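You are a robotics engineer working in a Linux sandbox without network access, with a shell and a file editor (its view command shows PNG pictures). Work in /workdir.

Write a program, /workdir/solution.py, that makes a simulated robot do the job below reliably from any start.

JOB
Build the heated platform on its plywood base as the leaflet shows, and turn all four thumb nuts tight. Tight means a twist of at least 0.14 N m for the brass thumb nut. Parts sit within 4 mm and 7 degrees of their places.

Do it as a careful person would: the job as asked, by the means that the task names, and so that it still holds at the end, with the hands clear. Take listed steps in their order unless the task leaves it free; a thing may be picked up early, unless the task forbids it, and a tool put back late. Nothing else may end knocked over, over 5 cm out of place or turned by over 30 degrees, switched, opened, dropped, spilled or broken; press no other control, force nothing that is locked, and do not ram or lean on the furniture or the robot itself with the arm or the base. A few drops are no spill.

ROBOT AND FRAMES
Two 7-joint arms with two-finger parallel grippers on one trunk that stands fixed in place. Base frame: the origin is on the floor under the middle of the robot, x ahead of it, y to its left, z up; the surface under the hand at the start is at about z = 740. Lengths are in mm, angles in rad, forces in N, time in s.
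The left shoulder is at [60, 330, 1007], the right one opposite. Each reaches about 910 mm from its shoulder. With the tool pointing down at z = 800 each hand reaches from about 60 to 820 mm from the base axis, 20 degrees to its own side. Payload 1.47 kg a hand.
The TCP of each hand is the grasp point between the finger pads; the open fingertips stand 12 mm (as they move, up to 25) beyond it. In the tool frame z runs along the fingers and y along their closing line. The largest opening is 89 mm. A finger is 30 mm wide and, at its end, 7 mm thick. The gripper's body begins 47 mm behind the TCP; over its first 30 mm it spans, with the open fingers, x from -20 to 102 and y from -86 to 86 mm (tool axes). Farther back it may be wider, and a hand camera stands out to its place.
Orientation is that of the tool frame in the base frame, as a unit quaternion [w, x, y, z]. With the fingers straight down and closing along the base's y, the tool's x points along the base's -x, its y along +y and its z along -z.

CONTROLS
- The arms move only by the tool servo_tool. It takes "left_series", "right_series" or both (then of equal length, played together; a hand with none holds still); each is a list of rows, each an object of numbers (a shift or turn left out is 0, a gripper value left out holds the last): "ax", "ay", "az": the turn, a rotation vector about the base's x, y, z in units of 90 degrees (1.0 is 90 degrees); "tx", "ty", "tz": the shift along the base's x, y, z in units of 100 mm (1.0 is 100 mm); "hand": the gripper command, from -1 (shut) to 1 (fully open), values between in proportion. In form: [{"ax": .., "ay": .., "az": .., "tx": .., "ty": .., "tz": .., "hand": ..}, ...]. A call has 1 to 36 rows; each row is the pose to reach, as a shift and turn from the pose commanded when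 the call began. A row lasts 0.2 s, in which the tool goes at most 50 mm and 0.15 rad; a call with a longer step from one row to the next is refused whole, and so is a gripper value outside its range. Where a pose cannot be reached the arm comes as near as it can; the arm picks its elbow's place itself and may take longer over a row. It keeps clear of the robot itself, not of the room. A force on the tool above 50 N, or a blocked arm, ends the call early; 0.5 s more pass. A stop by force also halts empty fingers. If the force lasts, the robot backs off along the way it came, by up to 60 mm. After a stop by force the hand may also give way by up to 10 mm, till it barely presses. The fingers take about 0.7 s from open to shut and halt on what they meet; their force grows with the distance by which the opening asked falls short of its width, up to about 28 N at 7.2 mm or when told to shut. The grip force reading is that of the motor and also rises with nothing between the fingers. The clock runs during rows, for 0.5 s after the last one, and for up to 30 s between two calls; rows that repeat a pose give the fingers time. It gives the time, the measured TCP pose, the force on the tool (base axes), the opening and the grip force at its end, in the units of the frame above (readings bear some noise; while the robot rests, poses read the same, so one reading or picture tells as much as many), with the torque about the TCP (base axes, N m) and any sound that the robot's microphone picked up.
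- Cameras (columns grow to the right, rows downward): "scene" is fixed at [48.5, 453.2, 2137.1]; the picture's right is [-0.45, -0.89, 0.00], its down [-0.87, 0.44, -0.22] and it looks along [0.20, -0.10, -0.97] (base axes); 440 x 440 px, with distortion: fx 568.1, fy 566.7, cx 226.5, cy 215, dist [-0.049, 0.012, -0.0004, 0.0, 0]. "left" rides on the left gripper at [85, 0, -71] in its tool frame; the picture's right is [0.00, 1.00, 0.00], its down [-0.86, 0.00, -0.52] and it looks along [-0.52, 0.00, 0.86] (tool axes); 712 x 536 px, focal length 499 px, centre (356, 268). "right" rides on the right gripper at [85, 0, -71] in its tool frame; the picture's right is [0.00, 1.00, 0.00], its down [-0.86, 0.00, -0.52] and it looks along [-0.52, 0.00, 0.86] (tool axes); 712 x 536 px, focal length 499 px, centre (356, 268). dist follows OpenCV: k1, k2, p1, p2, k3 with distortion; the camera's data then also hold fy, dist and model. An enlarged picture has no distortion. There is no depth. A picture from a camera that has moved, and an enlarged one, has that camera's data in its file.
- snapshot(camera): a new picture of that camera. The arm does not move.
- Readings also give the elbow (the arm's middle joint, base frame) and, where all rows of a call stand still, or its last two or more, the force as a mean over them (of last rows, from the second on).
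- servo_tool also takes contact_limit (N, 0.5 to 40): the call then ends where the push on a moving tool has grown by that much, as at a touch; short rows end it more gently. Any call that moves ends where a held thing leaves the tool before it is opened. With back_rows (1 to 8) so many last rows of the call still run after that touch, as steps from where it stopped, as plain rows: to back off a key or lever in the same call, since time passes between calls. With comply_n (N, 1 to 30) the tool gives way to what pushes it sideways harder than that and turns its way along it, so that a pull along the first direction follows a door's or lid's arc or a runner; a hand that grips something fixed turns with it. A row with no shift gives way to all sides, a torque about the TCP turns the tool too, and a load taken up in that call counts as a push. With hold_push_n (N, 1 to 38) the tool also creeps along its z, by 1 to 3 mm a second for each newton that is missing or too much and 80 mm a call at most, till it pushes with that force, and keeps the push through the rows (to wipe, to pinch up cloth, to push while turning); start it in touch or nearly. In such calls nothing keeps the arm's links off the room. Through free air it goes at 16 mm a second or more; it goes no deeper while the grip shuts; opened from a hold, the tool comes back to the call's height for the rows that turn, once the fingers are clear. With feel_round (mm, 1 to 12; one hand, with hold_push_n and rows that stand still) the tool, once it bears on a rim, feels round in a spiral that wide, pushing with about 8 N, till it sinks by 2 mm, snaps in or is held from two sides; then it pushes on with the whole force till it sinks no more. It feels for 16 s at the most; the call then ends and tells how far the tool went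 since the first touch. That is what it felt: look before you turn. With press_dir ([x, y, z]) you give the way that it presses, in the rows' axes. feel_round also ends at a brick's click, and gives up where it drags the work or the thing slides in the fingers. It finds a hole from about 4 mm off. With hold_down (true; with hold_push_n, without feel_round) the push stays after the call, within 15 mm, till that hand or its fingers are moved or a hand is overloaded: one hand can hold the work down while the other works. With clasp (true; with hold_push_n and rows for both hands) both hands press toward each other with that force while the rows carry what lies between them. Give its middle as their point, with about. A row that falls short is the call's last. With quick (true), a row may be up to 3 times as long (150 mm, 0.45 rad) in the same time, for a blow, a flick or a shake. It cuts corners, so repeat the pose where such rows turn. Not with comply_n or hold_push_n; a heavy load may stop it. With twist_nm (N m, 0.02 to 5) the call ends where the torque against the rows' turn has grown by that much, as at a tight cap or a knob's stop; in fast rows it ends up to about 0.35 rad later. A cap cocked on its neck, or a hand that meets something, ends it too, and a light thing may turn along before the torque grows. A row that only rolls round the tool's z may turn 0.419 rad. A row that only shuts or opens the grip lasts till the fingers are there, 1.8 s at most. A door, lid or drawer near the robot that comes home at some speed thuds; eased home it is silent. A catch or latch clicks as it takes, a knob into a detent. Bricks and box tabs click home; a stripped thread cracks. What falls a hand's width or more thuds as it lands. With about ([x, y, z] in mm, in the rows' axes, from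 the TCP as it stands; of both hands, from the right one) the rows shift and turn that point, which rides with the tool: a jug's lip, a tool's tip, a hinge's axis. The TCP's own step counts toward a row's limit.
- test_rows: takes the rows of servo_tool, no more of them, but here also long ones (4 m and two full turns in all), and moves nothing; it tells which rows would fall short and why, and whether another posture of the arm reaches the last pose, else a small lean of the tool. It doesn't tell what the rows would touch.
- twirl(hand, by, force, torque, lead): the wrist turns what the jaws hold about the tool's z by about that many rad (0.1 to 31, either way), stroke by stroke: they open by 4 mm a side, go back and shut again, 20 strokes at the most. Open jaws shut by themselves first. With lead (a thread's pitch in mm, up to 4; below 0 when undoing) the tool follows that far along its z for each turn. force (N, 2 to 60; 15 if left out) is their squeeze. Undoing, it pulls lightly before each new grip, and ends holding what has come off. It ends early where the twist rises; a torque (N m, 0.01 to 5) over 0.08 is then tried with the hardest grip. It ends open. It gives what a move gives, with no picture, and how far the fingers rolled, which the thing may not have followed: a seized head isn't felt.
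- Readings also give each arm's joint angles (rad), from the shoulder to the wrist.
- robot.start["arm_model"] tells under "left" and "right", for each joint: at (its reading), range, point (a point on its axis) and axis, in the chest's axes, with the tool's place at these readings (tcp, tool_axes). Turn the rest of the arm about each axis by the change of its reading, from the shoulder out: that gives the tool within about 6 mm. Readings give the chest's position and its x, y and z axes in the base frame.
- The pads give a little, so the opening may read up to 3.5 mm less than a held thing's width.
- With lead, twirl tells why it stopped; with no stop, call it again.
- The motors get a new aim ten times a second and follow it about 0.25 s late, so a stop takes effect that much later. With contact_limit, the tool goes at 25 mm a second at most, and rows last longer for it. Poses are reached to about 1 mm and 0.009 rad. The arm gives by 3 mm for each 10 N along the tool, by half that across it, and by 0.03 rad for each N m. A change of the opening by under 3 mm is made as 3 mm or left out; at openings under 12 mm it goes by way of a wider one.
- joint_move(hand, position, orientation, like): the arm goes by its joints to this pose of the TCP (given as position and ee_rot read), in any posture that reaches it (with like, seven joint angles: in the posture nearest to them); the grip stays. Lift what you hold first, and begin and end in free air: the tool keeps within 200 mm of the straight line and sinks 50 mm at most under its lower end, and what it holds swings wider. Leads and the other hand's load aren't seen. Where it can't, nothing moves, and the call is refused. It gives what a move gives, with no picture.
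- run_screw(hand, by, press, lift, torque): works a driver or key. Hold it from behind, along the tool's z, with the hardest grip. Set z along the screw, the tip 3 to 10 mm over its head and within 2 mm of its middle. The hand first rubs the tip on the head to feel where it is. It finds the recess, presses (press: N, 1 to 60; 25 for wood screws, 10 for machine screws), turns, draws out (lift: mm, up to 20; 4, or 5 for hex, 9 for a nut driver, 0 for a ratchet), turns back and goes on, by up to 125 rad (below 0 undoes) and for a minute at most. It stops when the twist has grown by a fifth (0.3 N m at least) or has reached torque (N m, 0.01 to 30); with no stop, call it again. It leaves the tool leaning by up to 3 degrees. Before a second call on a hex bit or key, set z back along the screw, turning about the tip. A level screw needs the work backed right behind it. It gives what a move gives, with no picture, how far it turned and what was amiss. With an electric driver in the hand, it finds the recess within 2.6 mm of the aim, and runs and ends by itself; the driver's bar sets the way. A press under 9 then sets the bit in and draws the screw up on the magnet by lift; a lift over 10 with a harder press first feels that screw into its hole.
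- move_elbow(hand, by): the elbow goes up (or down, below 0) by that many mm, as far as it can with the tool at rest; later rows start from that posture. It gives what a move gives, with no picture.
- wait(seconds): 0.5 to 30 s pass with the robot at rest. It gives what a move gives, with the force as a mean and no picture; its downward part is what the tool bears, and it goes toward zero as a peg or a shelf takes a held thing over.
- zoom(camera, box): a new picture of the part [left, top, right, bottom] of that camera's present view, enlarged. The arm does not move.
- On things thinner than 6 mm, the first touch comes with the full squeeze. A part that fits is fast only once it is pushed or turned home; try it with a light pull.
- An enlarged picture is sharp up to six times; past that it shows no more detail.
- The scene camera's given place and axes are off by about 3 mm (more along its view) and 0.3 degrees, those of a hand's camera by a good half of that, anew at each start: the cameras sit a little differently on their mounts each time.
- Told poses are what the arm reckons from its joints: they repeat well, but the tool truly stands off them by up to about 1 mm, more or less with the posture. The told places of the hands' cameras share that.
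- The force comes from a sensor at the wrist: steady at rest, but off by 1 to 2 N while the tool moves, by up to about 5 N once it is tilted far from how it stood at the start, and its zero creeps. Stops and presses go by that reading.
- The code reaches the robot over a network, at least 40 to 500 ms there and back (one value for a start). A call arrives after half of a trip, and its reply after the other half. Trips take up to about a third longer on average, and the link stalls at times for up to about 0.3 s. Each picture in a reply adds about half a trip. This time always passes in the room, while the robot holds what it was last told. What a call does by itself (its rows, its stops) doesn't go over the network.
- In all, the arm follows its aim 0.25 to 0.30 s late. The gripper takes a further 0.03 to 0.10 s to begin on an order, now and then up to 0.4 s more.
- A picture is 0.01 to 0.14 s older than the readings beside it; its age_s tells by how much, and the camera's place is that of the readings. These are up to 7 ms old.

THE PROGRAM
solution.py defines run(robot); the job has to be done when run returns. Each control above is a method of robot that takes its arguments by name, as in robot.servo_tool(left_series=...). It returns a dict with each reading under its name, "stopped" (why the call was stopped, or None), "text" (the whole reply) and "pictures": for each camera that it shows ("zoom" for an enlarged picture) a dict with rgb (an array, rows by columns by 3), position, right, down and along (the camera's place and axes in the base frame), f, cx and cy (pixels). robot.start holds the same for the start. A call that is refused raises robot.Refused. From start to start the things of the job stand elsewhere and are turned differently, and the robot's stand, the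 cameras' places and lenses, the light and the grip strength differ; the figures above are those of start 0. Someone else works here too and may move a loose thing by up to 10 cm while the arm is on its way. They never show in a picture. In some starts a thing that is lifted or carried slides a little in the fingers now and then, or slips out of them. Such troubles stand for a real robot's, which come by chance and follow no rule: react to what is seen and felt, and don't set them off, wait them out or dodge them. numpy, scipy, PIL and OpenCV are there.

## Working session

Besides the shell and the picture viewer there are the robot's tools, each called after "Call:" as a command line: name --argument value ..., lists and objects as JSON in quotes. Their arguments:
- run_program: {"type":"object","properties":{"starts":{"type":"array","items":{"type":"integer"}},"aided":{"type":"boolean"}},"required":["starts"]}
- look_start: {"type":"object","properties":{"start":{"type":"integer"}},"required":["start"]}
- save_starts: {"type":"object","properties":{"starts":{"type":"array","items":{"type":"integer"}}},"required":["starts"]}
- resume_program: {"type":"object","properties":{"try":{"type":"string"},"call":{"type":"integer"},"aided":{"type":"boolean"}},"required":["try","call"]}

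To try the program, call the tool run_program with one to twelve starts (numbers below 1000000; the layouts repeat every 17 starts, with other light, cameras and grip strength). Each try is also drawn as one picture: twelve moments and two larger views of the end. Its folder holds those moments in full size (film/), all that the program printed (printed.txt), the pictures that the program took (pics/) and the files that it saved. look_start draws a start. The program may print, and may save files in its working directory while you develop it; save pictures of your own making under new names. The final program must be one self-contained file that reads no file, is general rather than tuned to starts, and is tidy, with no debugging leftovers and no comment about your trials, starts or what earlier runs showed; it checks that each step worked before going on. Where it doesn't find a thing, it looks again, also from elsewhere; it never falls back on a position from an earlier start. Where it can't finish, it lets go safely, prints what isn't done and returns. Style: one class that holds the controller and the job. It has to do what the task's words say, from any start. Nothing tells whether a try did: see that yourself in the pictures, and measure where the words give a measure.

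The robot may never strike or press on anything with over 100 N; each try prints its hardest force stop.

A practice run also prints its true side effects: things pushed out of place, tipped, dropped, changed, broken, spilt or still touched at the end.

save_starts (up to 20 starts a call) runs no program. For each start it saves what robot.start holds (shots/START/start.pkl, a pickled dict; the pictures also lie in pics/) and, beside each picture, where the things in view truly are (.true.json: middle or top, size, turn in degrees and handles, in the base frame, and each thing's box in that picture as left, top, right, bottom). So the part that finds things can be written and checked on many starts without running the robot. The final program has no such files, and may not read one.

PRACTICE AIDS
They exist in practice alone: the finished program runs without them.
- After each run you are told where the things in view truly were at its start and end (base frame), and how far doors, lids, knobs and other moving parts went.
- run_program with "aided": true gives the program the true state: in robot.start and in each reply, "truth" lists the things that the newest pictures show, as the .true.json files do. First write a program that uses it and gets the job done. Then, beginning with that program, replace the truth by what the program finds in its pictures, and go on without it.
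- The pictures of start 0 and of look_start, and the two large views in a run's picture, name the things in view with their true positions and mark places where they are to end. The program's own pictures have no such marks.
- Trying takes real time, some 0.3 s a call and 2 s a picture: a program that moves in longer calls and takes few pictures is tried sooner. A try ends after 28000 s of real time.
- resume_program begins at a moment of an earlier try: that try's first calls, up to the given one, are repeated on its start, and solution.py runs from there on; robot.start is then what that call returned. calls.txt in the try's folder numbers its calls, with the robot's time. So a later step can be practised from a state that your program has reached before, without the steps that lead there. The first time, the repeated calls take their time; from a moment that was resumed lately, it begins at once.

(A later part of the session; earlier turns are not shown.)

```bash
cd /workdir && cat src/c_view.py src/d_kin.py src/e_find.py
```

```text
# --------------------------------------------------------------------------------------------------------- pictures
# A view is a picture with its camera. Its screens are (shape, pose, margin) of what may stand in front of things.

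WITNESSES = 100
BLEED, BLEED_SPREAD = -0.25, 0.4


def view_of(data):
    axes = Rotation.from_matrix(np.array([data["right"], data["down"], data["along"]]).T).as_matrix()
    camera, rgb = pose(data["position"], axes), np.ascontiguousarray(data["rgb"])
    if data.get("dist") is not None:
        lens, ideal = (np.array([[data["f"], 0, data["cx"]], [0, fy, data["cy"]], [0, 0, 1]], float)
                       for fy in (data.get("fy", data["f"]), data["f"]))
        rgb = cv2.undistort(rgb, lens, np.array(data["dist"], float), None, ideal)
    return Record(camera=camera, eye=camera[:3, 3], f=float(data["f"]), rgb=rgb, size=np.array(rgb.shape[1::-1]),
                  centre=np.array([data["cx"], data["cy"]]) - 0.5, screens=[], cache={})


def seen_from(view, camera):
    """The same picture, as taken by a camera in this pose."""
    return Record(**{**vars(view), "camera": camera, "eye": camera[:3, 3]})


def project(view, points):
    local = (np.asarray(points, float) - view.eye) @ view.camera[:3, :3]
    return view.centre + view.f * local[..., :2] / np.maximum(local[..., 2:], 1)


def on_plane(view, pixels, z):
    """Where the sight lines through the pixels meet the level z."""
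    local = (np.asarray(pixels, float) - view.centre) / view.f
    rays = np.concatenate([local, np.ones_like(local[..., :1])], -1) @ view.camera[:3, :3].T
    return view.eye + rays * (z - view.eye[2]) / np.minimum(rays[..., 2:], -1e-3)


def scale_at(view, point):
    """Pixels per mm."""
    return view.f / max((point - view.eye) @ view.camera[:3, 2], 1)


def shows(view, points, others=()):
    """Which points lie in the picture with nothing in front of them."""
    pixels = project(view, points)
    seen = np.all((pixels > 3) & (pixels < view.size - 4), 1)
    for shape, where, margin in [*view.screens, *others]:
        if seen.any():
            back = inv(where)
            seen[seen] = ~hides(shape, apply(back, view.eye), apply(back, points[seen]), margin)
    return seen


def colours_at(view, points):
    pixels = np.clip(np.round(project(view, points)).astype(int), 0, view.size - 1)
    return view.rgb[pixels[..., 1], pixels[..., 0]].astype(float)


def edges_in(view, shape, where, others=(), most=9999):
    """The shape's edge points that show in the view, with their pixels and their normals in the picture.

    With others None, only the shape itself counts as being in the way.
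    """
    points, tangents = edges_in_sight(shape, apply(inv(where), view.eye), most)
    points, tangents = apply(where, points), tangents @ where[:3, :3].T
    seen = slice(None) if others is None else shows(view, points, others)
    points, pixels = points[seen], project(view, points[seen])
    along = unit(project(view, points + 0.1 * tangents[seen]) - pixels)
    return points, pixels, along[:, ::-1] * [-1, 1]


def smoothed(view, sigma):
    """The picture with its dark tones lifted, and blurred."""
    if sigma not in view.cache:
        view.cache[sigma] = cv2.GaussianBlur(np.sqrt(view.rgb.astype(np.float32) * 255 + 1500), (0, 0), sigma)
    return view.cache[sigma]


def nearest_steps(view, pixels, normals, reach):
    """For each pixel the likeliest colour step along its normal: its offset, clearness (0 to 1) and rise (-1 to 1)."""
    pitch = 1 if reach < 24 else 2 if reach < 60 else 3
    ticks = np.arange(-int(reach / pitch) - 3, int(reach / pitch) + 4) * float(pitch)
    profile = 0
    for side in (-1.5, 0, 1.5):
        start = pixels + side * pitch * normals[:, ::-1] * [1, -1]
        grid = (start[:, None] + ticks[:, None] * normals[:, None]).astype(np.float32)
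        profile = profile + cv2.remap(smoothed(view, 0.7 * pitch), grid, None, cv2.INTER_LINEAR,
                                      borderMode=cv2.BORDER_REPLICATE) / 3
    slope = norm(profile[:, 2:] - profile[:, :-2], 2)
    left, height, right = slope[:, :-2], slope[:, 1:-1], slope[:, 2:]
    nearby = cv2.dilate(height.astype(np.float32), np.ones((1, 11), np.uint8))
    peak = (height > left) & (height >= right) & (height > 5) & (height > 0.3 * nearby)
    offsets = ticks[2:-2] + pitch * np.clip(0.5 * (left - right) / np.minimum(left - 2 * height + right, -1e-6), -1, 1)
    clear = peak * height / (height + 12)
    best = np.arange(len(pixels)), np.argmax(clear / (1 + (2 * offsets / reach) ** 2), 1)
    return offsets[best], clear[best], np.tanh((profile[:, 4:] - profile[:, :-4]).mean(2)[best] / 30)


def edge_maps(view, level):
    """How well an edge of each of 8 directions fits at each place, at 1 / level of the picture's resolution."""
    if ("edges", level) not in view.cache:
        small = cv2.resize(smoothed(view, 0.4 + 0.25 * level), None, fx=1 / level, fy=1 / level,
                           interpolation=cv2.INTER_AREA)
        gx, gy = (cv2.Scharr(small, cv2.CV_32F, *d) / 16 for d in ((1, 0), (0, 1)))
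        xx, yy, xy = np.sum(gx * gx, 2), np.sum(gy * gy, 2), np.sum(gx * gy, 2)
        height, angle = np.sqrt(xx + yy), 0.5 * np.arctan2(2 * xy, xx - yy)
        cell = np.ones((3, 3), np.uint8)
        clear = height ** 3 / (height ** 2 + 14 ** 2) / (cv2.dilate(height, cell) + 1e-3)
        maps = [(clear * np.cos(angle - k * PI / 8) ** 6).astype(np.float32) for k in range(8)]
        view.cache["edges", level] = np.array([np.pad((m + cv2.dilate(m, cell)) / 2, 1) for m in maps])
    return view.cache["edges", level]


def edge_scores(view, points, normals, shifts, level):
    """The mean edge response at the points, under each of the shifts."""
    maps = edge_maps(view, level)
    bins = (np.round(np.arctan2(normals[:, 1], normals[:, 0]) * 8 / PI) % 8).astype(np.int32)
    local, moves = ((v @ view.camera[:3, :3]).T.astype(np.float32) for v in (points - view.eye, shifts))
    zoom = view.f / level / np.maximum(local[2] + moves[2, :, None], 1)
    column, row = (np.clip((local[k] + moves[k, :, None]) * zoom + float((view.centre[k] + 0.5) / level + 1), 0,
                           maps.shape[2 - k] - 1).astype(np.int32) for k in (0, 1))
    return maps.take((bins * maps.shape[1] + row) * maps.shape[2] + column).mean(-1)


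def search(view, shape, guesses, shifts, step, others=None):
    """Tries each guessed pose under each shift. Gives each guess's best score and pose, the best first."""
    level = int(np.clip(round(step * scale_at(view, guesses[0][:3, 3])), 1, 16))
    found = []
    for guess in guesses:
        points, _, normals = edges_in(view, shape, guess, others, 200 if others is None else 500)
        if len(points) >= 12:
            scores = edge_scores(view, points, normals, shifts, level)
            found.append((scores.max(), shifted(guess, shifts[scores.argmax()])))
    return sorted(found, key=lambda f: -f[0])


def fit(views, shape, guess, spread, reach=1.5, others=(), axes=np.eye(4), mean=None):
    """Refines a pose by the edges in the views. Gives the pose and the share of its edges that they bear out.

    spread tells how far the pose may be from mean (the guess, if left out): three shifts and three turns along axes.
    A seventh unknown is how far bright areas bleed over their edges. Errors along an edge go together, so all the
    points count for no more than WITNESSES separate ones.
    """
    frame = np.pad(np.kron(np.eye(2), axes[:3, :3]), (0, 1)) + np.diag([0] * 6 + [1])
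    prior = frame @ np.diag(1 / np.square([*spread, BLEED_SPREAD])) @ frame.T
    mean, where, share = guess if mean is None else mean, guess, 0.0
    for part in (1, 0.7, 0.5, 0.3, 0.2, 0.12, 0.12):
        terms = []
        for view in views:
            points, pixels, normals = edges_in(view, shape, where, others)
            if len(points):
                scale = scale_at(view, points.mean(0))
                width = max(reach * part * scale, 2.5)
                offsets, clear, rise = nearest_steps(view, pixels, normals, width)
                slope = np.stack([np.sum(normals * (project(view, points + 0.01 * d) - pixels), 1) / 0.01
                                  for d in (X, Y, Z)], -1)
                terms.append((np.c_[slope, np.cross(points - where[:3, 3], slope), rise], offsets,
                              clear / (1.2 ** 2 + (0.16 * scale) ** 2), np.full(len(points), width / 2.5),
                              (clear > 0) * max(0.3 * scale, 1.3)))
        if sum(len(t[0]) for t in terms) < 12:
            return guess, 0.0
        rows, misses, weights, widths, slack = map(np.concatenate, zip(*terms))
        pull = prior @ np.r_[mean[:3, 3] - where[:3, 3], turn_between(where, mean), BLEED]
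        change = np.zeros(7)
        for _ in range(4):
            robust = min(1, WITNESSES / len(rows)) * weights / (1 + ((misses - rows @ change) / widths) ** 2) ** 2
            change = np.linalg.solve(rows.T @ (robust[:, None] * rows) + prior, rows.T @ (robust * misses) + pull)
        where, share = turned(shifted(where, change[:3]), change[3:6]), np.mean(np.abs(misses - rows @ change) < slack)
    return where, share


# ------------------------------------------------------------------------------------------------------------- arms

CRUISE = 818.0    # the height that a travelling hand and its load keep above
STANDOFF = 40.0   # how far back from a grasp the hand takes its close look
SPARE = np.array([0.1, 0.1, 0.1, 0.04, 0.1, 0.1, 0.2])


def chain_of(model, chest):
    """An arm's joints in the base frame, from the robot's own model of it."""
    return Record(at=np.array(model["at"]), limits=np.array(model["range"]).T, points=apply(chest, model["point"]),
                  axes=unit(np.array(model["axis"]) @ chest[:3, :3].T),
                  tool=chest @ pose(model["tcp"], Rotation.from_matrix(np.array(model["tool_axes"]).T).as_matrix()))


def forward(chain, joints):
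    """The tool's pose, and a point and the direction of each joint's axis."""
    turn, shift, points, axes = np.eye(3), np.zeros(3), [], []
    for point, axis, angle in zip(chain.points, chain.axes, joints - chain.at):
        points.append(turn @ point + shift)
        axes.append(turn @ axis)
        turn = turn @ cv2.Rodrigues(axis * angle)[0]
        shift = points[-1] - turn @ point
    return pose(shift, turn) @ chain.tool, np.array(points), np.array(axes)


def posture(chain, target):
    """Joint angles that reach a tool pose with the elbow up, clear of the shoulders and the joints' limits, or None."""
    wrist, shoulder = apply(target, -240 * Z), chain.points[0]
    out, across = wrist - shoulder, abs(shoulder[1]) * Y
    if norm(out) > 725 or norm(wrist - np.clip(wrist, shoulder * (1 - Y) - across, shoulder * (1 - Y) + across)) < 150:
        return None
    joints = np.array([np.arctan2(out[1], out[0]) * np.sign(chain.axes[0, 2]), 0.2, 0, 1.8, 0, 1.1, 0])
    joints[6] = turn_between(forward(chain, joints)[0], target) @ forward(chain, joints)[2][6]
    free = [0, 1, 3, 4, 5, 6]
    for _ in range(30):
        tool, points, axes = forward(chain, joints)
        miss = np.r_[(target[:3, 3] - tool[:3, 3]) / 300, cv2.Rodrigues(target[:3, :3] @ tool[:3, :3].T)[0][:, 0]]
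        if norm(miss) < 2e-3:
            joints[6] = (joints[6] + PI) % (2 * PI) - PI
            inside = np.all((joints > chain.limits[0] + SPARE) & (joints < chain.limits[1] - SPARE))
            return joints if inside and joints[3] > 0.7 and abs(joints[4]) < 2 else None
        slopes = np.c_[np.cross(axes, tool[:3, 3] - points) / 300, axes][free].T
        step = slopes.T @ np.linalg.solve(slopes @ slopes.T + 0.002 * np.eye(6), miss)
        joints[free] += step * min(1, 0.5 / norm(step))
    return None


def working_posture(chain, target):
    """The posture for a grasp, if the arm also reaches the places from which it comes down to it."""
    joints = posture(chain, target)
    above = (pose((x, y, CRUISE + 45), target[:3, :3]) for x, y, _ in apply(target, [0 * Z, -STANDOFF * Z]))
    return None if joints is None or any(posture(chain, p) is None for p in above) else joints


def upright(tool):
    """The tool's axes once it is swung to point straight down."""
    return turned(tool, swing(tool[:3, 2], -Z))[:3, :3]


def roll_between(a, b):
    """The roll about the tool's z that is left of the turn from a to b once the z axes agree."""
    return turn_between(turned(a, swing(a[:3, 2], b[:3, 2])), b) @ b[:3, 2]


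def path(a, b, step=48.0, roll=None):
    """Poses from a (left out) straight to b. The tool rolls the way round that comes nearest to roll."""
    lean, twist = swing(a[:3, 2], b[:3, 2]), roll_between(a, b)
    if roll is not None:
        twist += 2 * PI * round((roll - twist) / (2 * PI))
    count = 1 + int(max(gap(a, b)[0] / step, np.hypot(norm(lean), twist) / 0.145))
    return [turned(shifted(a, t * (b[:3, 3] - a[:3, 3])), t * lean) @ spin(Z, t * twist)
            for t in np.arange(1, count + 1) / count]


def roll_by_joints(chain, a, b):
    """How far the tool rolls as the joints go from a to b."""
    tools = [forward(chain, a + t * (b - a))[0] for t in np.linspace(0, 1, 9)]
    return sum(map(roll_between, tools, tools[1:]))


# ---------------------------------------------------------------------------------------------------- finding things

LYING = (3, 3, 0.5, 0.004, 0.004, 0.1)       # the spread of a fit for a part that keeps its height and tilt
SEATED = (0.5, 0.5, 1.5, 0.03, 0.03, 0.03)   # and for one in its seat


def reddish(colours):
    return (colours[..., 0] > 1.42 * colours[..., 1] + 3) & (colours[..., 0] > 1.7 * colours[..., 2])


def bluish(colours):
    return (colours[..., 2] > 1.25 * colours[..., 0] + 8) & (colours[..., 1] > colours[..., 0])


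def find_mat(view):
    """The pose of the middle of the blue mat's top, and the share of it that shows."""
    xs, ys = np.arange(0, 1100, 10.0), np.arange(-800, 1200, 10.0)
    grid = lattice(xs, ys, [MAT_TOP])
    blue = (shows(view, grid) & bluish(colours_at(view, grid))).reshape(len(xs), len(ys)).astype(np.float32)
    cells, best = lattice(np.arange(-450, 451, 10), np.arange(-450, 451, 10), [0]), []
    for yaw in np.radians(np.arange(-45, 46)):
        beyond = (np.abs(apply(spin(Z, -yaw), cells)[:, :2]) - MAT_HALF).max(1).reshape(91, 91)
        kernel = np.clip(-beyond / 5, -1, 1) * (beyond < 30)
        score = cv2.filter2D(blue, -1, kernel / kernel.clip(0).sum(), borderType=cv2.BORDER_CONSTANT)
        i, j = np.unravel_index(score.argmax(), score.shape)
        best.append((score[i, j], xs[i], ys[j], yaw))
    share, x, y, yaw = max(best)
    return pose((x, y, MAT_TOP), Z * yaw), share


def shifts_within(reach, step, heights=(0,)):
    return lattice(spaced(-reach, reach, step), spaced(-reach, reach, step), heights)


def turns_within(where, reach, step, about=np.zeros(3), axis=Z):
    """The pose under a range of turns about an axis through one of its points."""
    return [turned_about(where, apply(where, about), axis * angle) for angle in spaced(-reach, reach, step)]


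def true_camera(views):
    """How the camera truly sits in the tool's frame, from its views of the open fingers."""
    shape, views = fingers(FULL_OPENING), [seen_from(view, CAMERA) for view in views]
    for view in views:
        view.screens = []
    shifts = shifts_within(4, 1, spaced(-7, 7, 1)) @ CAMERA[:3, :3].T
    guess = search(views[0], shape, [np.eye(4)], shifts, 0.8, ())[0][1]
    where, _ = fit(views, shape, guess, (2, 2, 3, 0.004, 0.004, 0.004), axes=CAMERA, mean=np.eye(4))
    return inv(where) @ CAMERA


def find_leaflet(view, mat):
    """The pose of the leaflet, which stands behind the mat and leans back."""
    guesses = turns_within(mat @ pose((260, 0, TABLE - MAT_TOP)) @ spin(Y, LEAFLET_LEAN), 0.2, 0.02)
    shifts = lattice(spaced(-90, 90, 6), spaced(-240, 240, 6), [0]) @ mat[:3, :3].T
    return max(search(view, LEAFLET, guesses, shifts, 6, ()), key=lambda f: f[0], default=(0, guesses[10]))[1]


def find_base(view, mat):
    """The rough pose of the plywood base, which lies about the middle of the mat."""
    return search(view, BASE, turns_within(mat @ pose((0, 0, 9)), PI, 0.04), shifts_within(70, 5), 5)[0][1]


def cover(view, solids):
    """A mask of where the solids lie in the picture."""
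    mask = np.zeros(view.rgb.shape[:2], np.uint8)
    for shape, where, *_ in solids:
        for corners in corner_sets(shape):
            pixels = np.clip(project(view, apply(where, corners)), -9999, 9999)
            cv2.fillConvexPoly(mask, cv2.convexHull(pixels.astype(np.int32)), 1)
    return mask


def grown(mask, pixels, operation=cv2.MORPH_DILATE):
    return cv2.morphologyEx(mask, operation, cv2.getStructuringElement(cv2.MORPH_ELLIPSE, (2 * int(pixels) + 1,) * 2))


def scale_on_mat(view):
    return scale_at(view, on_plane(view, view.size / 2, MAT_TOP))


def filled(mask):
    """A mask of each blob, without its holes."""
    return [cv2.drawContours(np.zeros_like(mask), [outline], 0, 1, -1)
            for outline in cv2.findContours(mask, cv2.RETR_EXTERNAL, cv2.CHAIN_APPROX_NONE)[0] if len(outline) > 12]


def outlines(view, solids):
    """A mask of the solids' edges."""
    mask = np.zeros(view.rgb.shape[:2], np.uint8)
    for shape, where in solids:
        for point, way in zip(apply(where, shape.points), 2.5 * shape.tangents @ where[:3, :3].T):
            if (point - view.eye) @ view.camera[:3, 2] > 30:
                cv2.line(mask, *map(tuple, project(view, [point - way, point + way]).astype(int)), 1)
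    return mask


def strange_patches(view, solids, board, mat):
    """Masks of the patches near the mat whose edges or colour nothing known explains."""
    scale = scale_on_mat(view)
    blur = max(1.0, round(scale / 2))
    slope = blur * np.sqrt(sum(np.sum(np.square(cv2.Scharr(smoothed(view, blur), cv2.CV_32F, *d) / 16), 2)
                               for d in ((1, 0), (0, 1))))
    bare = grown(cover(view, [(box(*np.outer(MAT_HALF, SIDES), (0, 0)), mat)]), 1.5 * scale, cv2.MORPH_ERODE)
    bare, colours = bare > grown(cover(view, [(BOARD, board)]), 2 * scale), view.rgb.astype(np.float32)
    odd = (slope > 22) | (bare & ~bluish(colours)) | (reddish(colours) & (colours[..., 0] > 130))
    rows, columns = np.nonzero(odd & (grown(cover(view, [*solids, *view.screens]), 1 + 2.5 * scale) == 0))
    x, y, _ = apply(inv(mat), on_plane(view, np.c_[columns, rows], TABLE)).T
    near = (x > -MAT_HALF[0] - 42) & (x < MAT_HALF[0] + 130) & (np.abs(y) < MAT_HALF[1] + 130)
    busy = np.zeros(odd.shape, np.uint8)
    busy[rows[near], columns[near]] = 1
    rims = grown(outlines(view, [(MAT, mat), (BOARD, board)]), 1 + 2 * scale)
    busy &= 1 - rims | grown(grown(busy & 1 - rims, 0.5 * scale, cv2.MORPH_OPEN), 7 * scale)
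    busy = sum(filled(grown(busy, 5 * scale, cv2.MORPH_CLOSE)), np.zeros_like(busy))
    return [patch for patch in filled(grown(busy, 2.7 * scale, cv2.MORPH_OPEN)) if patch.sum() > 40 * scale ** 2]


def on_floor(kind, turn, points=None):
    """The pose of a part that is turned so and touches the floor, with its middle over the origin."""
    low = apply(turn, kind.points if points is None else points)[:, 2].min()
    return pose(np.r_[-apply(turn, kind.middle)[:2], -low]) @ turn


def ways_to_rest(kind, stand=True):
    """Each way that a part may lie, the usual one first: what shows of it, and its pose on the floor."""
    ways = [(kind.shape, on_floor(kind, rest)) for rest in kind.rests]
    if stand and kind.stand:
        ways.insert(0, (join(kind.shape, kind.stand), on_floor(kind, np.eye(4), extent_of(kind.stand))))
    return ways


def stands_on_axis(kind, where):
    return kind.axis is not None and abs(where[2, :3] @ kind.axis) > 0.9


def settle(views, kind, shape, guess, reach, others):
    """Refines the pose of a part that keeps its height and tilt, and is within reach of the guess."""
    step = max(reach / 4, 0.6)
    swing_reach = 0 if stands_on_axis(kind, guess) else min(1.2 * reach / kind.radius, 0.5)
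    found = search(views[0], shape, turns_within(guess, swing_reach, step / kind.radius, kind.middle),
                   shifts_within(reach, step), step, others)
    if not found:
        return guess, 0.0
    return fit(views, shape, found[0][1], LYING, 1.2 * step + 0.5, others)


def settle_leaning(views, kind, guess, others):
    """Refines the pose of a part that may lean on something."""
    most = min(0.42, 9 / kind.radius)
    leans = [np.zeros(3)] + [most * apply(spin(Z, angle), X) for angle in np.arange(8) * PI / 4]
    guesses = [shifted(turned_about(guess, apply(guess, kind.middle), lean), Z * rise)
               for lean in leans for rise in (-4, 0, 4)]
    found = [fit(views, kind.shape, where, (3, 3, 3, 0.15, 0.15, 0.15), 2.5, others)
             for _, where in search(views[0], kind.shape, guesses, shifts_within(5, 1), 1, others)[:4]]
    return max(found, key=lambda f: f[1], default=(guess, 0.0))


def share_shown(view, shape, where, others):
    return shows(view, apply(where, edges_in_sight(shape, apply(inv(where), view.eye))[0]), others).mean()


def core_of(kind, where):
    """Points a little inside the part."""
    return apply(where, kind.middle + 0.85 * (kind.points[::5] - kind.middle))


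def right_colour(view, kind, where, others):
    core = core_of(kind, where)
    red = reddish(colours_at(view, core[shows(view, core, others)]))
    return len(red) > 0 and (red.mean() > 0.3 if kind.red else red.mean() < 0.8)


def likeness(reading, kind, where, share):
    """The share of edges borne out: less for a partly hidden part, none for one off its patch or of the wrong colour."""
    view, core = reading.view, core_of(kind, where)
    shown = share_shown(view, reading.shape, where, reading.others)
    if shown < 0.4 or not right_colour(view, kind, where, reading.others):
        return 0.0
    columns, rows = project(view, core[shows(view, core, reading.others)]).astype(int).T
    return share * shown ** 0.3 * (reading.room[rows, columns].mean() > 0.75)


def readings_of(view, patch, kind, ways, level_at, others):
    """Rough ways to read a patch as a part of this kind."""
    step, scale = max(2.0, kind.radius / 16), scale_on_mat(view)
    red = np.sum(reddish(view.rgb[patch > 0].astype(float)))
    extent = max(cv2.minAreaRect(cv2.findNonZero(patch))[1]) / scale
    if extent < 0.8 * min(kind.radius, 60) or (red if kind.red else patch.sum() - red) < 30 * scale ** 2:
        return []
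    pitch, room = max(int(step * scale), 1), grown(patch, 3 * scale)
    cells = np.argwhere(room[::pitch, ::pitch])[:, ::-1] * pitch
    found = []
    for level, (shape, rest) in itertools.product(np.unique(level_at(on_plane(view, cells, MAT_TOP + 5))), ways):
        places = on_plane(view, cells, level + apply(rest, kind.middle)[2]) * [1, 1, 0]
        places = places[np.any([level_at(places + by) == level for by in shifts_within(0.3 * kind.radius, 99)], 0)]
        if len(places):
            guess = shifted(rest, places.mean(0) + level * Z)
            alike = any(gap(ABOUT_FACE @ rest, rest @ twin)[1] < 0.1 for twin in kind.twins)
            reach = 0 if stands_on_axis(kind, guess) else PI / 2 if alike else PI
            guesses = turns_within(guess, reach, 1.6 * step / kind.radius, kind.middle)
            found += [Record(score=score, view=view, room=room, shape=shape, pose=where, reach=1.3 * step, others=others)
                      for score, where in search(view, shape, guesses, places - places.mean(0), step)[:2]]
    return sorted(found, key=lambda r: -r.score)[:6]
```

```bash
cd /workdir && cat src/e_plan.py src/f_arm.py
```

```text
# ---------------------------------------------------------------------------------------------------- planning grasps
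# A hold is a frame on a part, with z along the fingers and y along their closing line. The TCP lies in its x-z plane,
# at a sideways offset and a depth. A crowd is the points of all that a hand must keep clear of, each with a margin.

def spun(kind, where):
    """The pose, and for a round part also its turns about its axis, beginning with one whose x axis lies level."""
    if kind.axis is None:
        return [where]
    level = np.arctan2(-where[2, 0], where[2, :3] @ np.cross(kind.axis, X))
    return [where @ spin(kind.axis, level + k * PI / 12) for k in range(24)]


def equals(kind, where):
    """All the poses in which a part is as good as in this one."""
    return [other for twin in kind.twins for other in spun(kind, where @ twin)]


def quarter_turns(kind, where):
    """How many quarter turns a part lies from upright."""
    return round(np.arccos(np.clip(max(p[2, 2] for p in equals(kind, where)), -1, 1)) / (PI / 2))


def aligned(kind, where, seat):
    """Of the poses that are as good as the seat, the one that is turned least from where."""
    options = [seat @ twin for twin in kind.twins]
    if kind.axis is not None:
        options = [pose(p[:3, 3], turned(where, swing(where[:3, :3] @ kind.axis, p[:3, :3] @ kind.axis))[:3, :3])
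                   for p in options]
    return min(options, key=lambda p: gap(where, p)[1])


def holds_on(kind):
    holds = []
    for place, side, k in itertools.product(kind.grips, SIDES, range(24)):
        if kind.axis is not None and (k if place.axis @ kind.axis else side < 0):
            continue
        across, along = side * place.axis, X if place.axis @ Z else -Z
        frame = pose(place.points.mean(0), np.c_[np.cross(across, along), across, along]) @ spin(Y, k * PI / 12)
        points = apply(inv(frame), place.points[::1 + len(place.points) // 400 * 2])
        count = int((np.abs(points[:, 0]).max() + 10) / 3)
        holds.append(Record(frame=frame, width=place.width, points=points, offsets=3.0 * np.arange(-count, count + 1),
                            middle=apply(inv(frame), kind.middle)))
    return holds


def hand_room(points, margins, width, opening, offsets):
    """For each sideways offset, how deep the hand may go, closing from opening to width, before it meets a point."""
    x, y, z = points[:, 0], np.abs(points[:, 1]), points[:, 2]
    tip, out = max(tip_at(width), tip_at(opening)), opening / 2
    blocks = [(-16.05, 16.05, width / 2, out + 6.84, tip, 4.2), (-7.8, 7.8, width / 2, out + 14.1, tip - 10, 2.4),
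              (-11, 11, width / 2, out + 29, tip - 35, 0)]
    blocks += [(c[0] - h[0] - 4, c[0] + h[0] + 4, 0, h[1] + 4, c[2] + h[2] + 4, 4)
               for c, h in zip(*(values[..., 0].T for values in cells_of(WRIST)[:2]))]
    room = np.full(len(offsets), 99.0)
    for low, high, inner, outer, front, corner in blocks:
        beside = np.maximum(np.maximum(inner - y, y - outer), 0)
        near = (beside <= margins) & (z < front + 10) & (x > low + offsets[0] - 5) & (x < high + offsets[-1] + 5)
        if near.any():
            radius, aside = corner + np.sqrt(margins[near] ** 2 - beside[near] ** 2), x[near] - offsets[:, None]
            bulge = radius ** 2 - np.maximum(np.maximum(low + corner - aside, aside - high + corner), 0) ** 2
            room = np.minimum(room, np.where(bulge < 0, 99, z[near] - front + corner - np.sqrt(np.abs(bulge))).min(1))
    return room


def own_room(kind, hold, opening):
    """How deep the part itself lets the hand go, and no deeper than is of use."""
    points = apply(inv(hold.frame), kind.points)
    points[np.abs(points[:, 1]) < hold.width / 2 + 0.6, 1] = 0
    useful = min(hold.points[:, 2].min() + 16, hold.points[:, 2].max() + 6) - pad_end(hold.width)
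    return np.minimum(useful, hand_room(points, np.full(len(points), 1.0), hold.width, opening, hold.offsets))


def hold_costs(hold, depths):
    """For each sideways offset, how poorly the pads hold the part at that depth."""
    x, z = hold.points[:, 0] - hold.offsets[:, None], hold.points[:, 2]
    bite = np.clip(np.minimum(PAD_HALF - np.abs(x), depths[:, None] + pad_end(hold.width) - z), 0, 5) + 1e-9
    weights = bite / bite.sum(1, keepdims=True)
    mid_x, mid_z = np.sum(weights * x, 1), np.sum(weights * z, 1)
    spread = np.sqrt(np.sum(weights * ((x - mid_x[:, None]) ** 2 + (z - mid_z[:, None]) ** 2), 1)) + 1e-9
    lever = np.abs(hold.middle[0] - hold.offsets - mid_x)
    costs = 5 / bite.max(1) + 4 / np.minimum(spread, 5) + np.abs(mid_x) / 8 + lever / 15
    return np.where((bite.max(1) < 2.5) | (spread < 1), np.inf, costs)


def stances(hold, places, most_tilt, deepest, opening):
    """The ways to have a hand on the hold, with the part in one of the places."""
    found = []
    for place in places:
        frame = place.pose @ hold.frame
        tilt = np.arccos(np.clip(-frame[2, 2], -1, 1))
        if tilt <= most_tilt:
            room = hand_room(apply(inv(frame), place.crowd.points), place.crowd.margins, hold.width, opening, hold.offsets)
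            depths = np.minimum(deepest, room)
            found.append(Record(place=place, frame=frame, depths=depths, costs=hold_costs(hold, depths), joints={},
                                cost=place.cost + 3 * tilt ** 2))
    return [stance for stance in found if np.isfinite(stance.costs).any()]


def best_grasp(kind, picks, goals, most_tilt, play, arms, effort):
    """The best way for one of the arms to take the part from one of the picks to one of the goals, or None.

    play is how much wider than the part the hand opens at each end, and effort rates an arm's two postures.
    """
    options = []
    for hold in holds_on(kind):
        if all(any(-(p.pose[2, :3] @ hold.frame[:3, 2]) >= np.cos(most) for p in places)
               for places, most in ((picks, STEEPEST), (goals, most_tilt))):
            openings = [float(np.clip(hold.width + more, 13, FULL_OPENING)) for more in play]
            deepest = own_room(kind, hold, max(openings))
            ends = stances(hold, goals, most_tilt, deepest, openings[1])
            for start, end in itertools.product(ends and stances(hold, picks, STEEPEST, deepest, openings[0]), ends):
                costs = np.maximum(start.costs, end.costs)
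                options.append((costs.min() + start.cost + end.cost, costs.argmin(), hold, start, end, openings))
    best = Record(cost=np.inf, arm=None)
    for cost, k, hold, start, end, openings in sorted(options, key=lambda o: o[0]):
        if cost >= best.cost:
            break
        tcp = pose((hold.offsets[k], 0, min(start.depths[k], end.depths[k])))
        for arm in arms:
            postures = []
            for stance in (start, end):
                if (arm.side, k) not in stance.joints and all(p is not None for p in postures):
                    stance.joints[arm.side, k] = working_posture(arm.chain, stance.frame @ tcp)
                postures.append(stance.joints.get((arm.side, k)))
            if all(p is not None for p in postures) and cost + effort(arm, *postures) < best.cost:
                best = Record(cost=cost + effort(arm, *postures), arm=arm, pose=start.place.pose, goal=end.place.pose,
                              tool=hold.frame @ tcp, width=hold.width, openings=openings, joints=postures[0])
    return best if best.arm else None


# ---------------------------------------------------------------------------------------------------------- the job

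STATIONS = (-280, 350, 135, -80)   # places along the mat from which it is surveyed
FELL_SHORT = "the arm fell short"


class PlatformBuilder:
    """The controller and the job. A step that fails raises RuntimeError, and is then tried afresh."""

    def __init__(self, robot):
        self.robot = robot
        self.readings = dict(robot.start)
        chest = pose(self.readings["chest position"], np.array(self.readings["chest axes"]).T)
        self.arms = []
        for side, outward in (("left", 1), ("right", -1)):
            chain = chain_of(robot.start["arm_model"][side], chest)
            rest = pose((chain.points[0][0] + 200, chain.points[0][1] + 250 * outward, 1000), Z * (PI + outward)) @ DOWN
            self.arms.append(Record(side=side, chain=chain, rest=rest, camera=CAMERA, held=None, failed=[]))
            self.take_aim(self.arms[-1])
        self.mat = self.base = self.leaflet = self.last_seen = None
        self.things, self.stands, self.ghosts = [], [], []
        self.troubles = (RuntimeError, ValueError, robot.Refused)

    # ------------------------------------------------------------------------------------------------------ readings

    def call(self, control, **arguments):
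        reply = getattr(self.robot, control)(**arguments)
        self.readings.update(reply)
        return reply

    def reading(self, arm, name):
        return np.array(self.readings[f"{arm.side}_{name}"], float)

    def tool(self, arm):
        turn = Rotation.from_quat(np.roll(self.reading(arm, "ee_rot"), -1)).as_matrix()
        return pose(self.reading(arm, "position"), turn)

    def opening(self, arm):
        return float(self.reading(arm, "opening"))

    def look(self, arm, points=None):
        """A view from the hand's camera, enlarged to the points if any are given."""
        if points is None:
            reply = self.call("snapshot", camera=arm.side)
        else:
            whole = seen_from(view_of(self.robot.start["pictures"][arm.side]), self.tool(arm) @ arm.camera)
            pixels = np.clip(project(whole, points), 0, whole.size)
            half = np.clip(np.max(np.ptp(pixels, axis=0) / whole.size), 1 / 6, 1) * whole.size / 2
            middle = np.clip((pixels.min(0) + pixels.max(0)) / 2, half, whole.size - half)
            reply = self.call("zoom", camera=arm.side, box=[int(v) for v in np.r_[middle - half, middle + half].round()])
        view, opening = view_of(next(iter(reply["pictures"].values()))), round(self.opening(arm) * 2) / 2
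        view.tool = pose(self.reading(arm, "position"), view.camera[:3, :3] @ CAMERA[:3, :3].T)
        view.screens = [(fingers(opening), view.tool, 0.4), (knuckles(opening), view.tool, 0)]
        return seen_from(view, view.tool @ arm.camera)

    # -------------------------------------------------------------------------------------------------------- motion

    def take_aim(self, arm):
        """After a move that ended by itself, the commanded pose is known only from where the tool stands."""
        arm.aim, arm.doubt = self.tool(arm), 1.0

    def trim_aim(self, arm):
        """Each landing in free air tells a little more about the commanded pose."""
        tool, arm.doubt = self.tool(arm), arm.doubt / (1 + arm.doubt) + 0.02
        arm.aim = turned(shifted(arm.aim, arm.doubt * (tool - arm.aim)[:3, 3]), arm.doubt * turn_between(arm.aim, tool))

    def play(self, arm, poses, width=None, **options):
        """Runs the poses as rows. Gives why the arm stopped early, or None."""
        stopped = None
        while poses and not stopped:
            count = next((k for k, p in enumerate(poses[:36]) if gap(arm.aim, p)[1] > 2.9), 36)
            rows = []
            for p in poses[:count]:
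                steps = np.r_[(p[:3, 3] - arm.aim[:3, 3]) / 100, turn_between(arm.aim, p) / (PI / 2)]
                rows.append(dict(zip(("tx", "ty", "tz", "ax", "ay", "az"), map(float, steps))))
                if width is not None:
                    rows[-1]["hand"] = float(np.clip(2 * width / FULL_OPENING - 1, -1, 1))
            stopped = self.call("servo_tool", **{f"{arm.side}_series": rows}, **options)["stopped"]
            arm.aim, poses = poses[:count][-1], poses[count:]
            stopped = stopped or (None if self.arrived(arm, arm.aim) else FELL_SHORT)
        if stopped:
            self.take_aim(arm)
        self.check_load(arm)
        return stopped

    def check_load(self, arm):
        if arm.held and self.opening(arm) < 2:
            self.forget(arm.held, self.reading(arm, "position"))
            arm.held = None
            raise RuntimeError("it slipped out of the fingers")

    def move(self, arm, *targets, step=45.0, **options):
        """Goes straight from target to target. Gives why the arm stopped early, or None."""
        poses = [arm.aim]
        for target in targets:
            poses += path(poses[-1], target, step)
        return self.play(arm, poses[1:], **options)

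    def grip(self, arm, width):
        self.play(arm, [arm.aim], width)

    def bulk(self, arm):
        """Points round the hand and its load, in the tool's frame."""
        load = [apply(arm.hold, extent_of(arm.held.kind.shape))] if arm.held else []
        return np.vstack([extent_of(fingers(20)), skin(WRIST, 30), *load])

    def raised(self, arm, tool):
        return shifted(tool, Z * max(0, CRUISE - apply(tool, self.bulk(arm))[:, 2].min()))

    def route(self, arm, start, end, roll):
        """Poses across the mat. Near the leaflet, the hand turns over the mat's middle."""
        poses = path(start, end, roll=roll)
        if any(distance(LEAFLET, apply(inv(self.leaflet) @ p, self.bulk(arm))).min() < 25 for p in poses[:-1]):
            middle = apply(self.mat, apply(inv(self.mat), (start + end)[:3, 3] / 2) * [0, 1, 1])
            before, after = pose(middle, start[:3, :3]), pose(middle, end[:3, :3])
            poses = path(start, before) + path(before, after, roll=roll) + path(after, end)
        return [self.raised(arm, p) for p in poses]

    def travel(self, arm, target, width=None):
        """Goes up, across and down to the target."""
        for other in self.arms:
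            if other is not arm and target is not arm.rest:
                self.park(other)
        joints = posture(arm.chain, target)
        roll = None if joints is None else roll_by_joints(arm.chain, self.reading(arm, "joint angles"), joints)
        start, end = self.raised(arm, arm.aim), self.raised(arm, target)
        stopped = self.play(arm, path(arm.aim, start) + self.route(arm, start, end, roll) + path(end, target), width)
        if stopped == FELL_SHORT and joints is not None:
            shift, turn = gap(arm.aim, end)
            if shift > 30 or turn > 0.3:
                self.unwind(arm, shifted(end, 70 * Z), joints)
            stopped = self.move(arm, target)
        if stopped:
            raise RuntimeError(f"the {arm.side} hand did not get there")
        self.trim_aim(arm)

    def unwind(self, arm, target, joints):
        """Goes up, and then by the joints, where a straight way has led into a joint's limit."""
        self.move(arm, shifted(self.raised(arm, arm.aim), 70 * Z))
        self.call("joint_move", hand=arm.side, position=target[:3, 3].tolist(), like=joints.tolist(),
                  orientation=np.roll(Rotation.from_matrix(target[:3, :3]).as_quat(), 1).tolist())
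        self.take_aim(arm)

    def arrived(self, arm, target):
        shift, turn = gap(self.tool(arm), target)
        return shift < 6 and turn < 0.06

    def park(self, arm):
        if not self.arrived(arm, arm.rest):
            self.travel(arm, arm.rest)

    def look_down(self, arms, place, headings):
        """Takes a camera, with the fingers wide open, to a place in the mat's frame. Gives the arm, or None."""
        options = []
        for arm, heading, tilt in itertools.product(arms, headings, (0.35, 0.15)):
            tool = pose(turn=self.mat[:3, :3]) @ spin(Z, heading) @ spin(Y, tilt) @ DOWN
            tool = shifted(tool, apply(self.mat, place) - (tool @ CAMERA)[:3, 3])
            joints = posture(arm.chain, tool)
            if joints is not None:
                options.append((self.effort(arm, joints) - 5 * tilt, arm, tool))
        if not options:
            return None
        _, arm, tool = min(options, key=lambda option: option[0])
        self.travel(arm, tool, FULL_OPENING)
        return arm

    def effort(self, arm, *postures):
        """A cost for going through the postures, for being near the joints' limits, and for repeating a failed grasp."""
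        steps = np.abs(np.diff([self.reading(arm, "joint angles"), *postures], axis=0)).max(1).sum()
        room = np.minimum(postures - arm.chain.limits[0], arm.chain.limits[1] - postures)
        stretch = np.maximum(1.1 - np.array(postures)[:, 3], 0).sum()
        repeats = sum(np.abs(joints - postures[0]).max() < 0.12 for joints in arm.failed)
        return (0.15 * steps + np.maximum(0.5 - room, 0).sum() + stretch + repeats ** 2
                + 0.7 * self.arrived(arm, arm.rest))
```

```bash
cd /workdir && cat src/g_world.py src/h_handle.py
```

```text
    # ------------------------------------------------------------------------------------------ what lies on the table

    def solids(self, but=None):
        """All that is known to stand on the table, as (shape, pose, margin for hiding things)."""
        fixed = [(MAT, self.mat), (BASE, self.base), (LEAFLET, self.leaflet), *self.stands]
        held = [but] + [arm.held for arm in self.arms]
        parts = [(thing.kind.shape, thing.pose) for thing in self.things if all(thing is not h for h in held)]
        return [(shape, where, -0.7) for shape, where in fixed + parts]

    def solids_near(self, point, reach, but=None):
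        return [solid for solid in self.solids(but) if distance(solid[0], apply(inv(solid[1]), [point]))[0] < reach]

    def level_at(self, points):
        """The height of the flat thing that a part would lie on at these places."""
        levels = np.full(len(points), TABLE)
        for shape, where, _ in self.solids():
            if any(shape is flat for flat in (MAT, BASE, HEATER.shape)):
                centre, half = shape.boxes[0]
                inside = np.all(np.abs(apply(inv(where), points) - centre)[:, :2] < half[:2], 1)
                levels[inside] = apply(where, centre + half * Z)[2]
        return levels

    def overlap(self, points, but=None):
        """How deep the points reach into anything."""
        near = self.solids_near(points.mean(0), norm(points - points.mean(0), 1).max(), but)
        return max([-distance(shape, apply(inv(where), points)).min() for shape, where, _ in near], default=-9.0)

    def loose(self, kind=None):
        return [thing for thing in self.things if thing.seat is None and (kind is None or thing.kind is kind)]

    def missing(self, kind):
        return sum(len(seats) for k, seats in STEPS if k is kind) - sum(thing.kind is kind for thing in self.things)

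    def note(self, kind, where, score):
        self.things.append(Record(kind=kind, pose=where, seat=None, score=score, failures=0, wound=0))

    def forget(self, thing, near):
        """Drops a part from the map; the search for it will begin near this place."""
        self.things = [other for other in self.things if other is not thing]
        self.last_seen = near

    def measure_base(self, views, others=()):
        """Finds the base anew, by its own edges and those of the parts on it; it has some play between its fences."""
        seated = [thing for thing in self.things if thing.seat is not None]
        work = join(BASE, *(moved(thing.kind.shape, thing.seat[:3, 3]) for thing in seated))
        level = pose((*self.base[:2, 3], MAT_TOP + 9), Z * np.arctan2(self.base[1, 0], self.base[0, 0]))
        found = search(views[0], work, turns_within(level, 0.04, 0.02), shifts_within(8, 1), 1, others)
        base, share = fit(views, work, found[0][1] if found else level, (3, 3, 1, 0.004, 0.004, 0.02), 2, others, mean=level)
        if share < 0.3:
            raise RuntimeError("the base is not where it was")
        for thing in seated:
            thing.pose = base @ inv(self.base) @ thing.pose
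        self.base = base

    # ------------------------------------------------------------------------------------------------- finding parts

    def survey(self):
        """Calibrates both hand cameras, and maps the mat, the leaflet, the base and the parts."""
        self.find_layout()
        views = []
        for arm, stations in zip(self.arms[::-1], (STATIONS[:1], STATIONS[1:])):
            own = [self.look(arm) for y in stations if self.look_down([arm], (10, y, 330), (PI / 2, -PI / 2))]
            if not own:
                self.grip(arm, FULL_OPENING)
                own = [self.look(arm)]
            arm.camera = true_camera(own)
            views += [seen_from(view, view.tool @ arm.camera) for view in own]
        self.map_out(views)

    def find_layout(self):
        """Finds the mat and the leaflet in the scene camera's picture."""
        view = view_of(self.robot.start["pictures"]["scene"])
        self.mat, share = find_mat(view)
        if share < 0.2:
            view = view_of(self.call("snapshot", camera="scene")["pictures"]["scene"])
            self.mat, share = find_mat(view)
        if share < 0.1:
            raise RuntimeError("the mat is not in sight")
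        self.leaflet, self.last_seen = find_leaflet(view, self.mat), self.mat[:3, 3]

    def map_out(self, views):
        level = (0.2, 1e-4, 1e-4)
        self.mat, _ = fit(views, MAT, self.mat, (10, 10, *level, 0.03), 16)
        self.leaflet, _ = fit(views, LEAFLET, self.leaflet, (8, 8, *level, 0.03), 12)
        fits = [fit(views, BASE, find_base(view, self.mat), (5, 5, *level, 0.05), 6) for view in views
                if shows(view, self.mat[None, :3, 3])[0]]
        self.base, share = max(fits, key=lambda f: f[1], default=(None, 0))
        if share < 0.4:
            raise RuntimeError("the plywood base is not in sight")
        for view in views:
            view.screens.append((box((-95, 122), (-76, 90), (0, 0.1)), self.base, 0))
        for least, ways in ((0.76, 1), (0.8, 9), (0.7, 9)):
            self.find_parts(views, least, ways)

    def patches(self, view):
        solids = [(FITTINGS, self.base), (FENCES, self.base), (CUT_FACES, self.base), (LEAFLET_ROOM, self.leaflet), *self.solids()[3:]]
        return strange_patches(view, solids, self.base, self.mat)

    def find_parts(self, views, least, ways=9):
        """Looks in the views for the parts whose place isn't known, the big ones first."""
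        for kind in BIG_FIRST:
            while self.missing(kind) and self.find_some(kind, views, least, ways_to_rest(kind)[:ways]):
                pass

    def find_some(self, kind, views, least, ways):
        rough, fine, wanted = [], [], self.missing(kind)
        for view in views:
            for patch in self.patches(view):
                place = on_plane(view, np.argwhere(patch).mean(0)[::-1], MAT_TOP)
                rough += readings_of(view, patch, kind, ways, self.level_at, self.solids_near(place, kind.radius + 50))
        for r in sorted(rough, key=lambda r: -r.score):
            sure = [f for f in fine if f.score > 0.88 and self.has_room(kind, f.pose)]
            if (len(sure) < wanted and len(fine) < 10 + 6 * wanted and all(gap(f.pose, r.pose)[0] > 14 for f in sure)
                    and likeness(r, kind, r.pose, 1)):
                r.pose, share = settle([r.view], kind, r.shape, r.pose, r.reach, r.others)
                r.score = likeness(r, kind, r.pose, share)
                fine.append(r)
        if least < 0.7 and not any(f.score > 0.85 and self.has_room(kind, f.pose) for f in fine):
            for f in sorted(fine, key=lambda f: -f.score)[:3]:
                where, share = settle_leaning([f.view], kind, f.pose, f.others)
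                fine.append(Record(pose=where, shape=kind.shape, score=likeness(f, kind, where, share) - 0.06))
        for f in sorted(fine, key=lambda f: -f.score):
            ghost = any(k is kind and gap(where, f.pose)[0] < 8 for k, where in self.ghosts)
            if f.score > (0.85 if ghost else least) and self.missing(kind) and self.has_room(kind, f.pose):
                self.note(kind, f.pose, f.score)
                self.stands += [(kind.stand, f.pose)] * (f.shape is not kind.shape)
        return self.missing(kind) < wanted

    def known(self, kind, where):
        return any(thing.kind is kind and gap(thing.pose, where)[0] < 10 for thing in self.things)

    def has_room(self, kind, where):
        return not self.known(kind, where) and self.overlap(apply(where, kind.points[::2])) < 2.5

    def check_things(self, view):
        """Forgets the loose parts that the view shows to be no longer where they were."""
        for thing in self.loose():
            kind, others = thing.kind, self.solids_near(thing.pose[:3, 3], thing.kind.radius + 50, thing)
            if share_shown(view, kind.shape, thing.pose, others) > 0.8:
                where, share = settle([view], kind, kind.shape, thing.pose, 3, others)
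                if share < 0.5 or not right_colour(view, kind, where, others):
                    self.forget(thing, self.last_seen)

    def check_seat(self, view, kind, seat):
        """A lost part may have ended up in its seat."""
        goal = self.base @ seat
        others = self.solids_near(goal[:3, 3], kind.radius + 60)
        if self.missing(kind) and share_shown(view, kind.shape, goal, others) > 0.35:
            where, share = fit([view], kind.shape, goal, SEATED, 3, others)
            if share > 0.82 and right_colour(view, kind, where, others) and not self.known(kind, where):
                self.note(kind, where, share)

    def search_view(self, arm, least, kind, seat):
        """Takes a view, and a closer one of each patch in it that is still unexplained."""
        view = self.look(arm)
        self.check_things(view)
        self.check_seat(view, kind, seat)
        self.find_parts([view], 0.76)
        for patch in sorted(self.patches(view), key=np.sum, reverse=True)[:4]:
            if any(map(self.missing, BIG_FIRST)):
                spot = on_plane(view, cv2.convexHull(cv2.findNonZero(patch))[:, 0], MAT_TOP)
                self.find_parts([self.look(arm, np.vstack([spot + by for by in shifts_within(25, 50)]))], least)

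    def hunt(self, kind, seat):
        """Looks for the missing parts round where one was last and along the mat; for one of this kind, from all sides."""
        x, y, _ = apply(inv(self.mat), self.mat[:3, 3] if self.last_seen is None else self.last_seen)
        self.last_seen = None
        places = [(np.clip(x, -130, 130), y, 300)] + [(10, s, 330) for s in sorted(STATIONS, key=lambda s: abs(s - y))]
        places += [(side, s, 330) for side in (130, -110) for s in (*STATIONS, -400, 470)]
        rounds = ((0.62, (PI / 2, -PI / 2)), (0.5, (0, PI, PI / 4, -PI / 4)))
        for count, ((least, headings), place) in enumerate(itertools.product(rounds, places)):
            if self.loose(kind) and (count > len(STATIONS) or not any(map(self.missing, BIG_FIRST))):
                return
            arm = self.look_down(self.arms, place, headings)
            if arm:
                self.search_view(arm, least, kind, seat)
        if not self.loose(kind):
            raise RuntimeError("it is nowhere to be seen")

    # ------------------------------------------------------------------------------------------------------ planning

    def crowd(self, kind, where, margin, but):
        """What a hand on a part in this pose has to keep clear of."""
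        centre, reach = apply(where, kind.middle), kind.radius + 45
        floor = centre + np.vstack([shifts_within(reach, 3), shifts_within(300, 15)])
        floor[:, 2] = self.level_at(floor)
        points = np.vstack([apply(self.mat, MAT.points), apply(self.base, BOARD.points),
                            *(apply(place, skin(shape, 2.0)) for shape, place, *_ in
                              [(FITTINGS, self.base), (FENCES, self.base), *self.solids(but)[3:]])])
        points = np.vstack([points[norm((points - centre)[:, :2], 1) < reach + 15], points[::9]])
        leaflet = apply(self.leaflet, skin(LEAFLET, 7.0))
        margins = np.repeat([1.2, margin, margin + 6], [len(floor), len(points), len(leaflet)])
        points = np.vstack([floor, points, leaflet])
        near = norm(points - centre, 1) < 380
        return Record(points=points[near], margins=margins[near])

    def free_spots(self, thing, arm):
        """Clear places on the mat that both this arm and the one nearest to the base reach well."""
        spots = apply(self.mat, lattice(*(spaced(-h, h, 15) for h in MAT_HALF - 25), [0]))
        room = np.min([distance(shape, apply(inv(where), spots + 4 * Z)) for shape, where, _ in self.solids()[1:]], 0)
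        room = np.minimum(room, (MAT_HALF + 15 - np.abs(apply(inv(self.mat), spots)[:, :2])).min(1)) - thing.kind.radius
        builder = min(self.arms, key=lambda a: norm(a.chain.points[0] - self.base[:3, 3]))
        costs = norm(spots - thing.pose[:3, 3], 1) / 500 + np.maximum(45 - room, 0) / 15
        for reach in (norm((spots - a.chain.points[0])[:, :2], 1) for a in (arm, builder)):
            costs += np.maximum(np.abs(reach - 470) - 130, 0) / 25
        costs[room < 8] = np.inf
        for _ in range(3):
            if np.isfinite(costs.min()):
                spot = spots[costs.argmin()]
                yield spot, costs.min()
                costs[norm(spots - spot, 1) < 70] = np.inf

    def plan(self, thing, seat):
        """A grasp that takes a part to its seat or, with seat None, to a better place and way to lie."""
        kind = thing.kind
        for margins, play in (((3.0, 1.5), (10, 6)), ((1.2, 0.4), (6, 4))):
            crowd = self.crowd(kind, thing.pose, margins[0], thing)
            picks = [Record(pose=where, crowd=crowd, cost=0) for where in spun(kind, thing.pose)]
            if seat is None:
                grasps = [best_grasp(kind, picks, self.ways_to_set_down(thing, arm), STEEPEST, play, [arm], self.effort)
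                          for arm in self.arms]
                grasp = min(filter(None, grasps), key=lambda g: g.cost, default=None)
            else:
                crowd = self.crowd(kind, self.base @ seat, margins[1], thing)
                goals = [Record(pose=where, crowd=crowd, cost=0) for where in equals(kind, self.base @ seat)]
                grasp = best_grasp(kind, picks, goals, 0.6, play, self.arms, self.effort)
            if grasp:
                return grasp
        return None

    def ways_to_set_down(self, thing, arm):
        kind, goals = thing.kind, []
        for spot, cost in self.free_spots(thing, arm):
            crowd = self.crowd(kind, pose(spot), 5.0, thing)
            for rest in kind.rests + kind.leaning:
                turns = np.arccos(rest[2, 2]) / (PI / 2) * (kind.axis is not Y)
                if turns < quarter_turns(kind, thing.pose) + 0.1:
                    upright = stands_on_axis(kind, rest)
                    for heading in [0] if upright else np.arange(8) * PI / 4:
                        poses = equals(kind, pose(spot, Z * heading) @ on_floor(kind, rest))
                        poses = poses[::12] if kind.axis is Z and not upright else poses
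                        goals += [Record(pose=where, crowd=crowd, cost=cost + 12 * turns) for where in poses]
        return goals

    def lies_under(self, thing, by, grow):
        """Whether the part, shifted so, would have another part over it."""
        points = apply(shifted(thing.pose, by), thing.kind.points[::2])
        return any(hides(other.kind.shape, apply(inv(other.pose), points[0] + 9999 * Z), apply(inv(other.pose), points),
                         grow).any() for other in self.loose() if other is not thing)

    def way_out(self, thing, tool, width):
        """The shortest level shift that brings a part, with the hand on it, out from under the other parts."""
        if not self.lies_under(thing, 0, -2):
            return None
        body, hand = apply(thing.pose, thing.kind.points), apply(tool, skin(fingers(width), 4.0))
        body = body[np.abs(body[:, 2] - body[:, 2].mean()) < 0.3 * np.ptp(body[:, 2])]
        ways = [unit(apply(spin(Z, k * PI / 18), thing.pose[:3, 0]) * [1, 1, 0]) for k in range(36)]
        for length in range(4, 140, 4):
            ways = [way for way in ways if self.overlap(np.vstack([body, hand]) + way * length, thing) < -0.5]
            for way in ways:
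                if not self.lies_under(thing, way * length, 4):
                    return way * length
        return None
```

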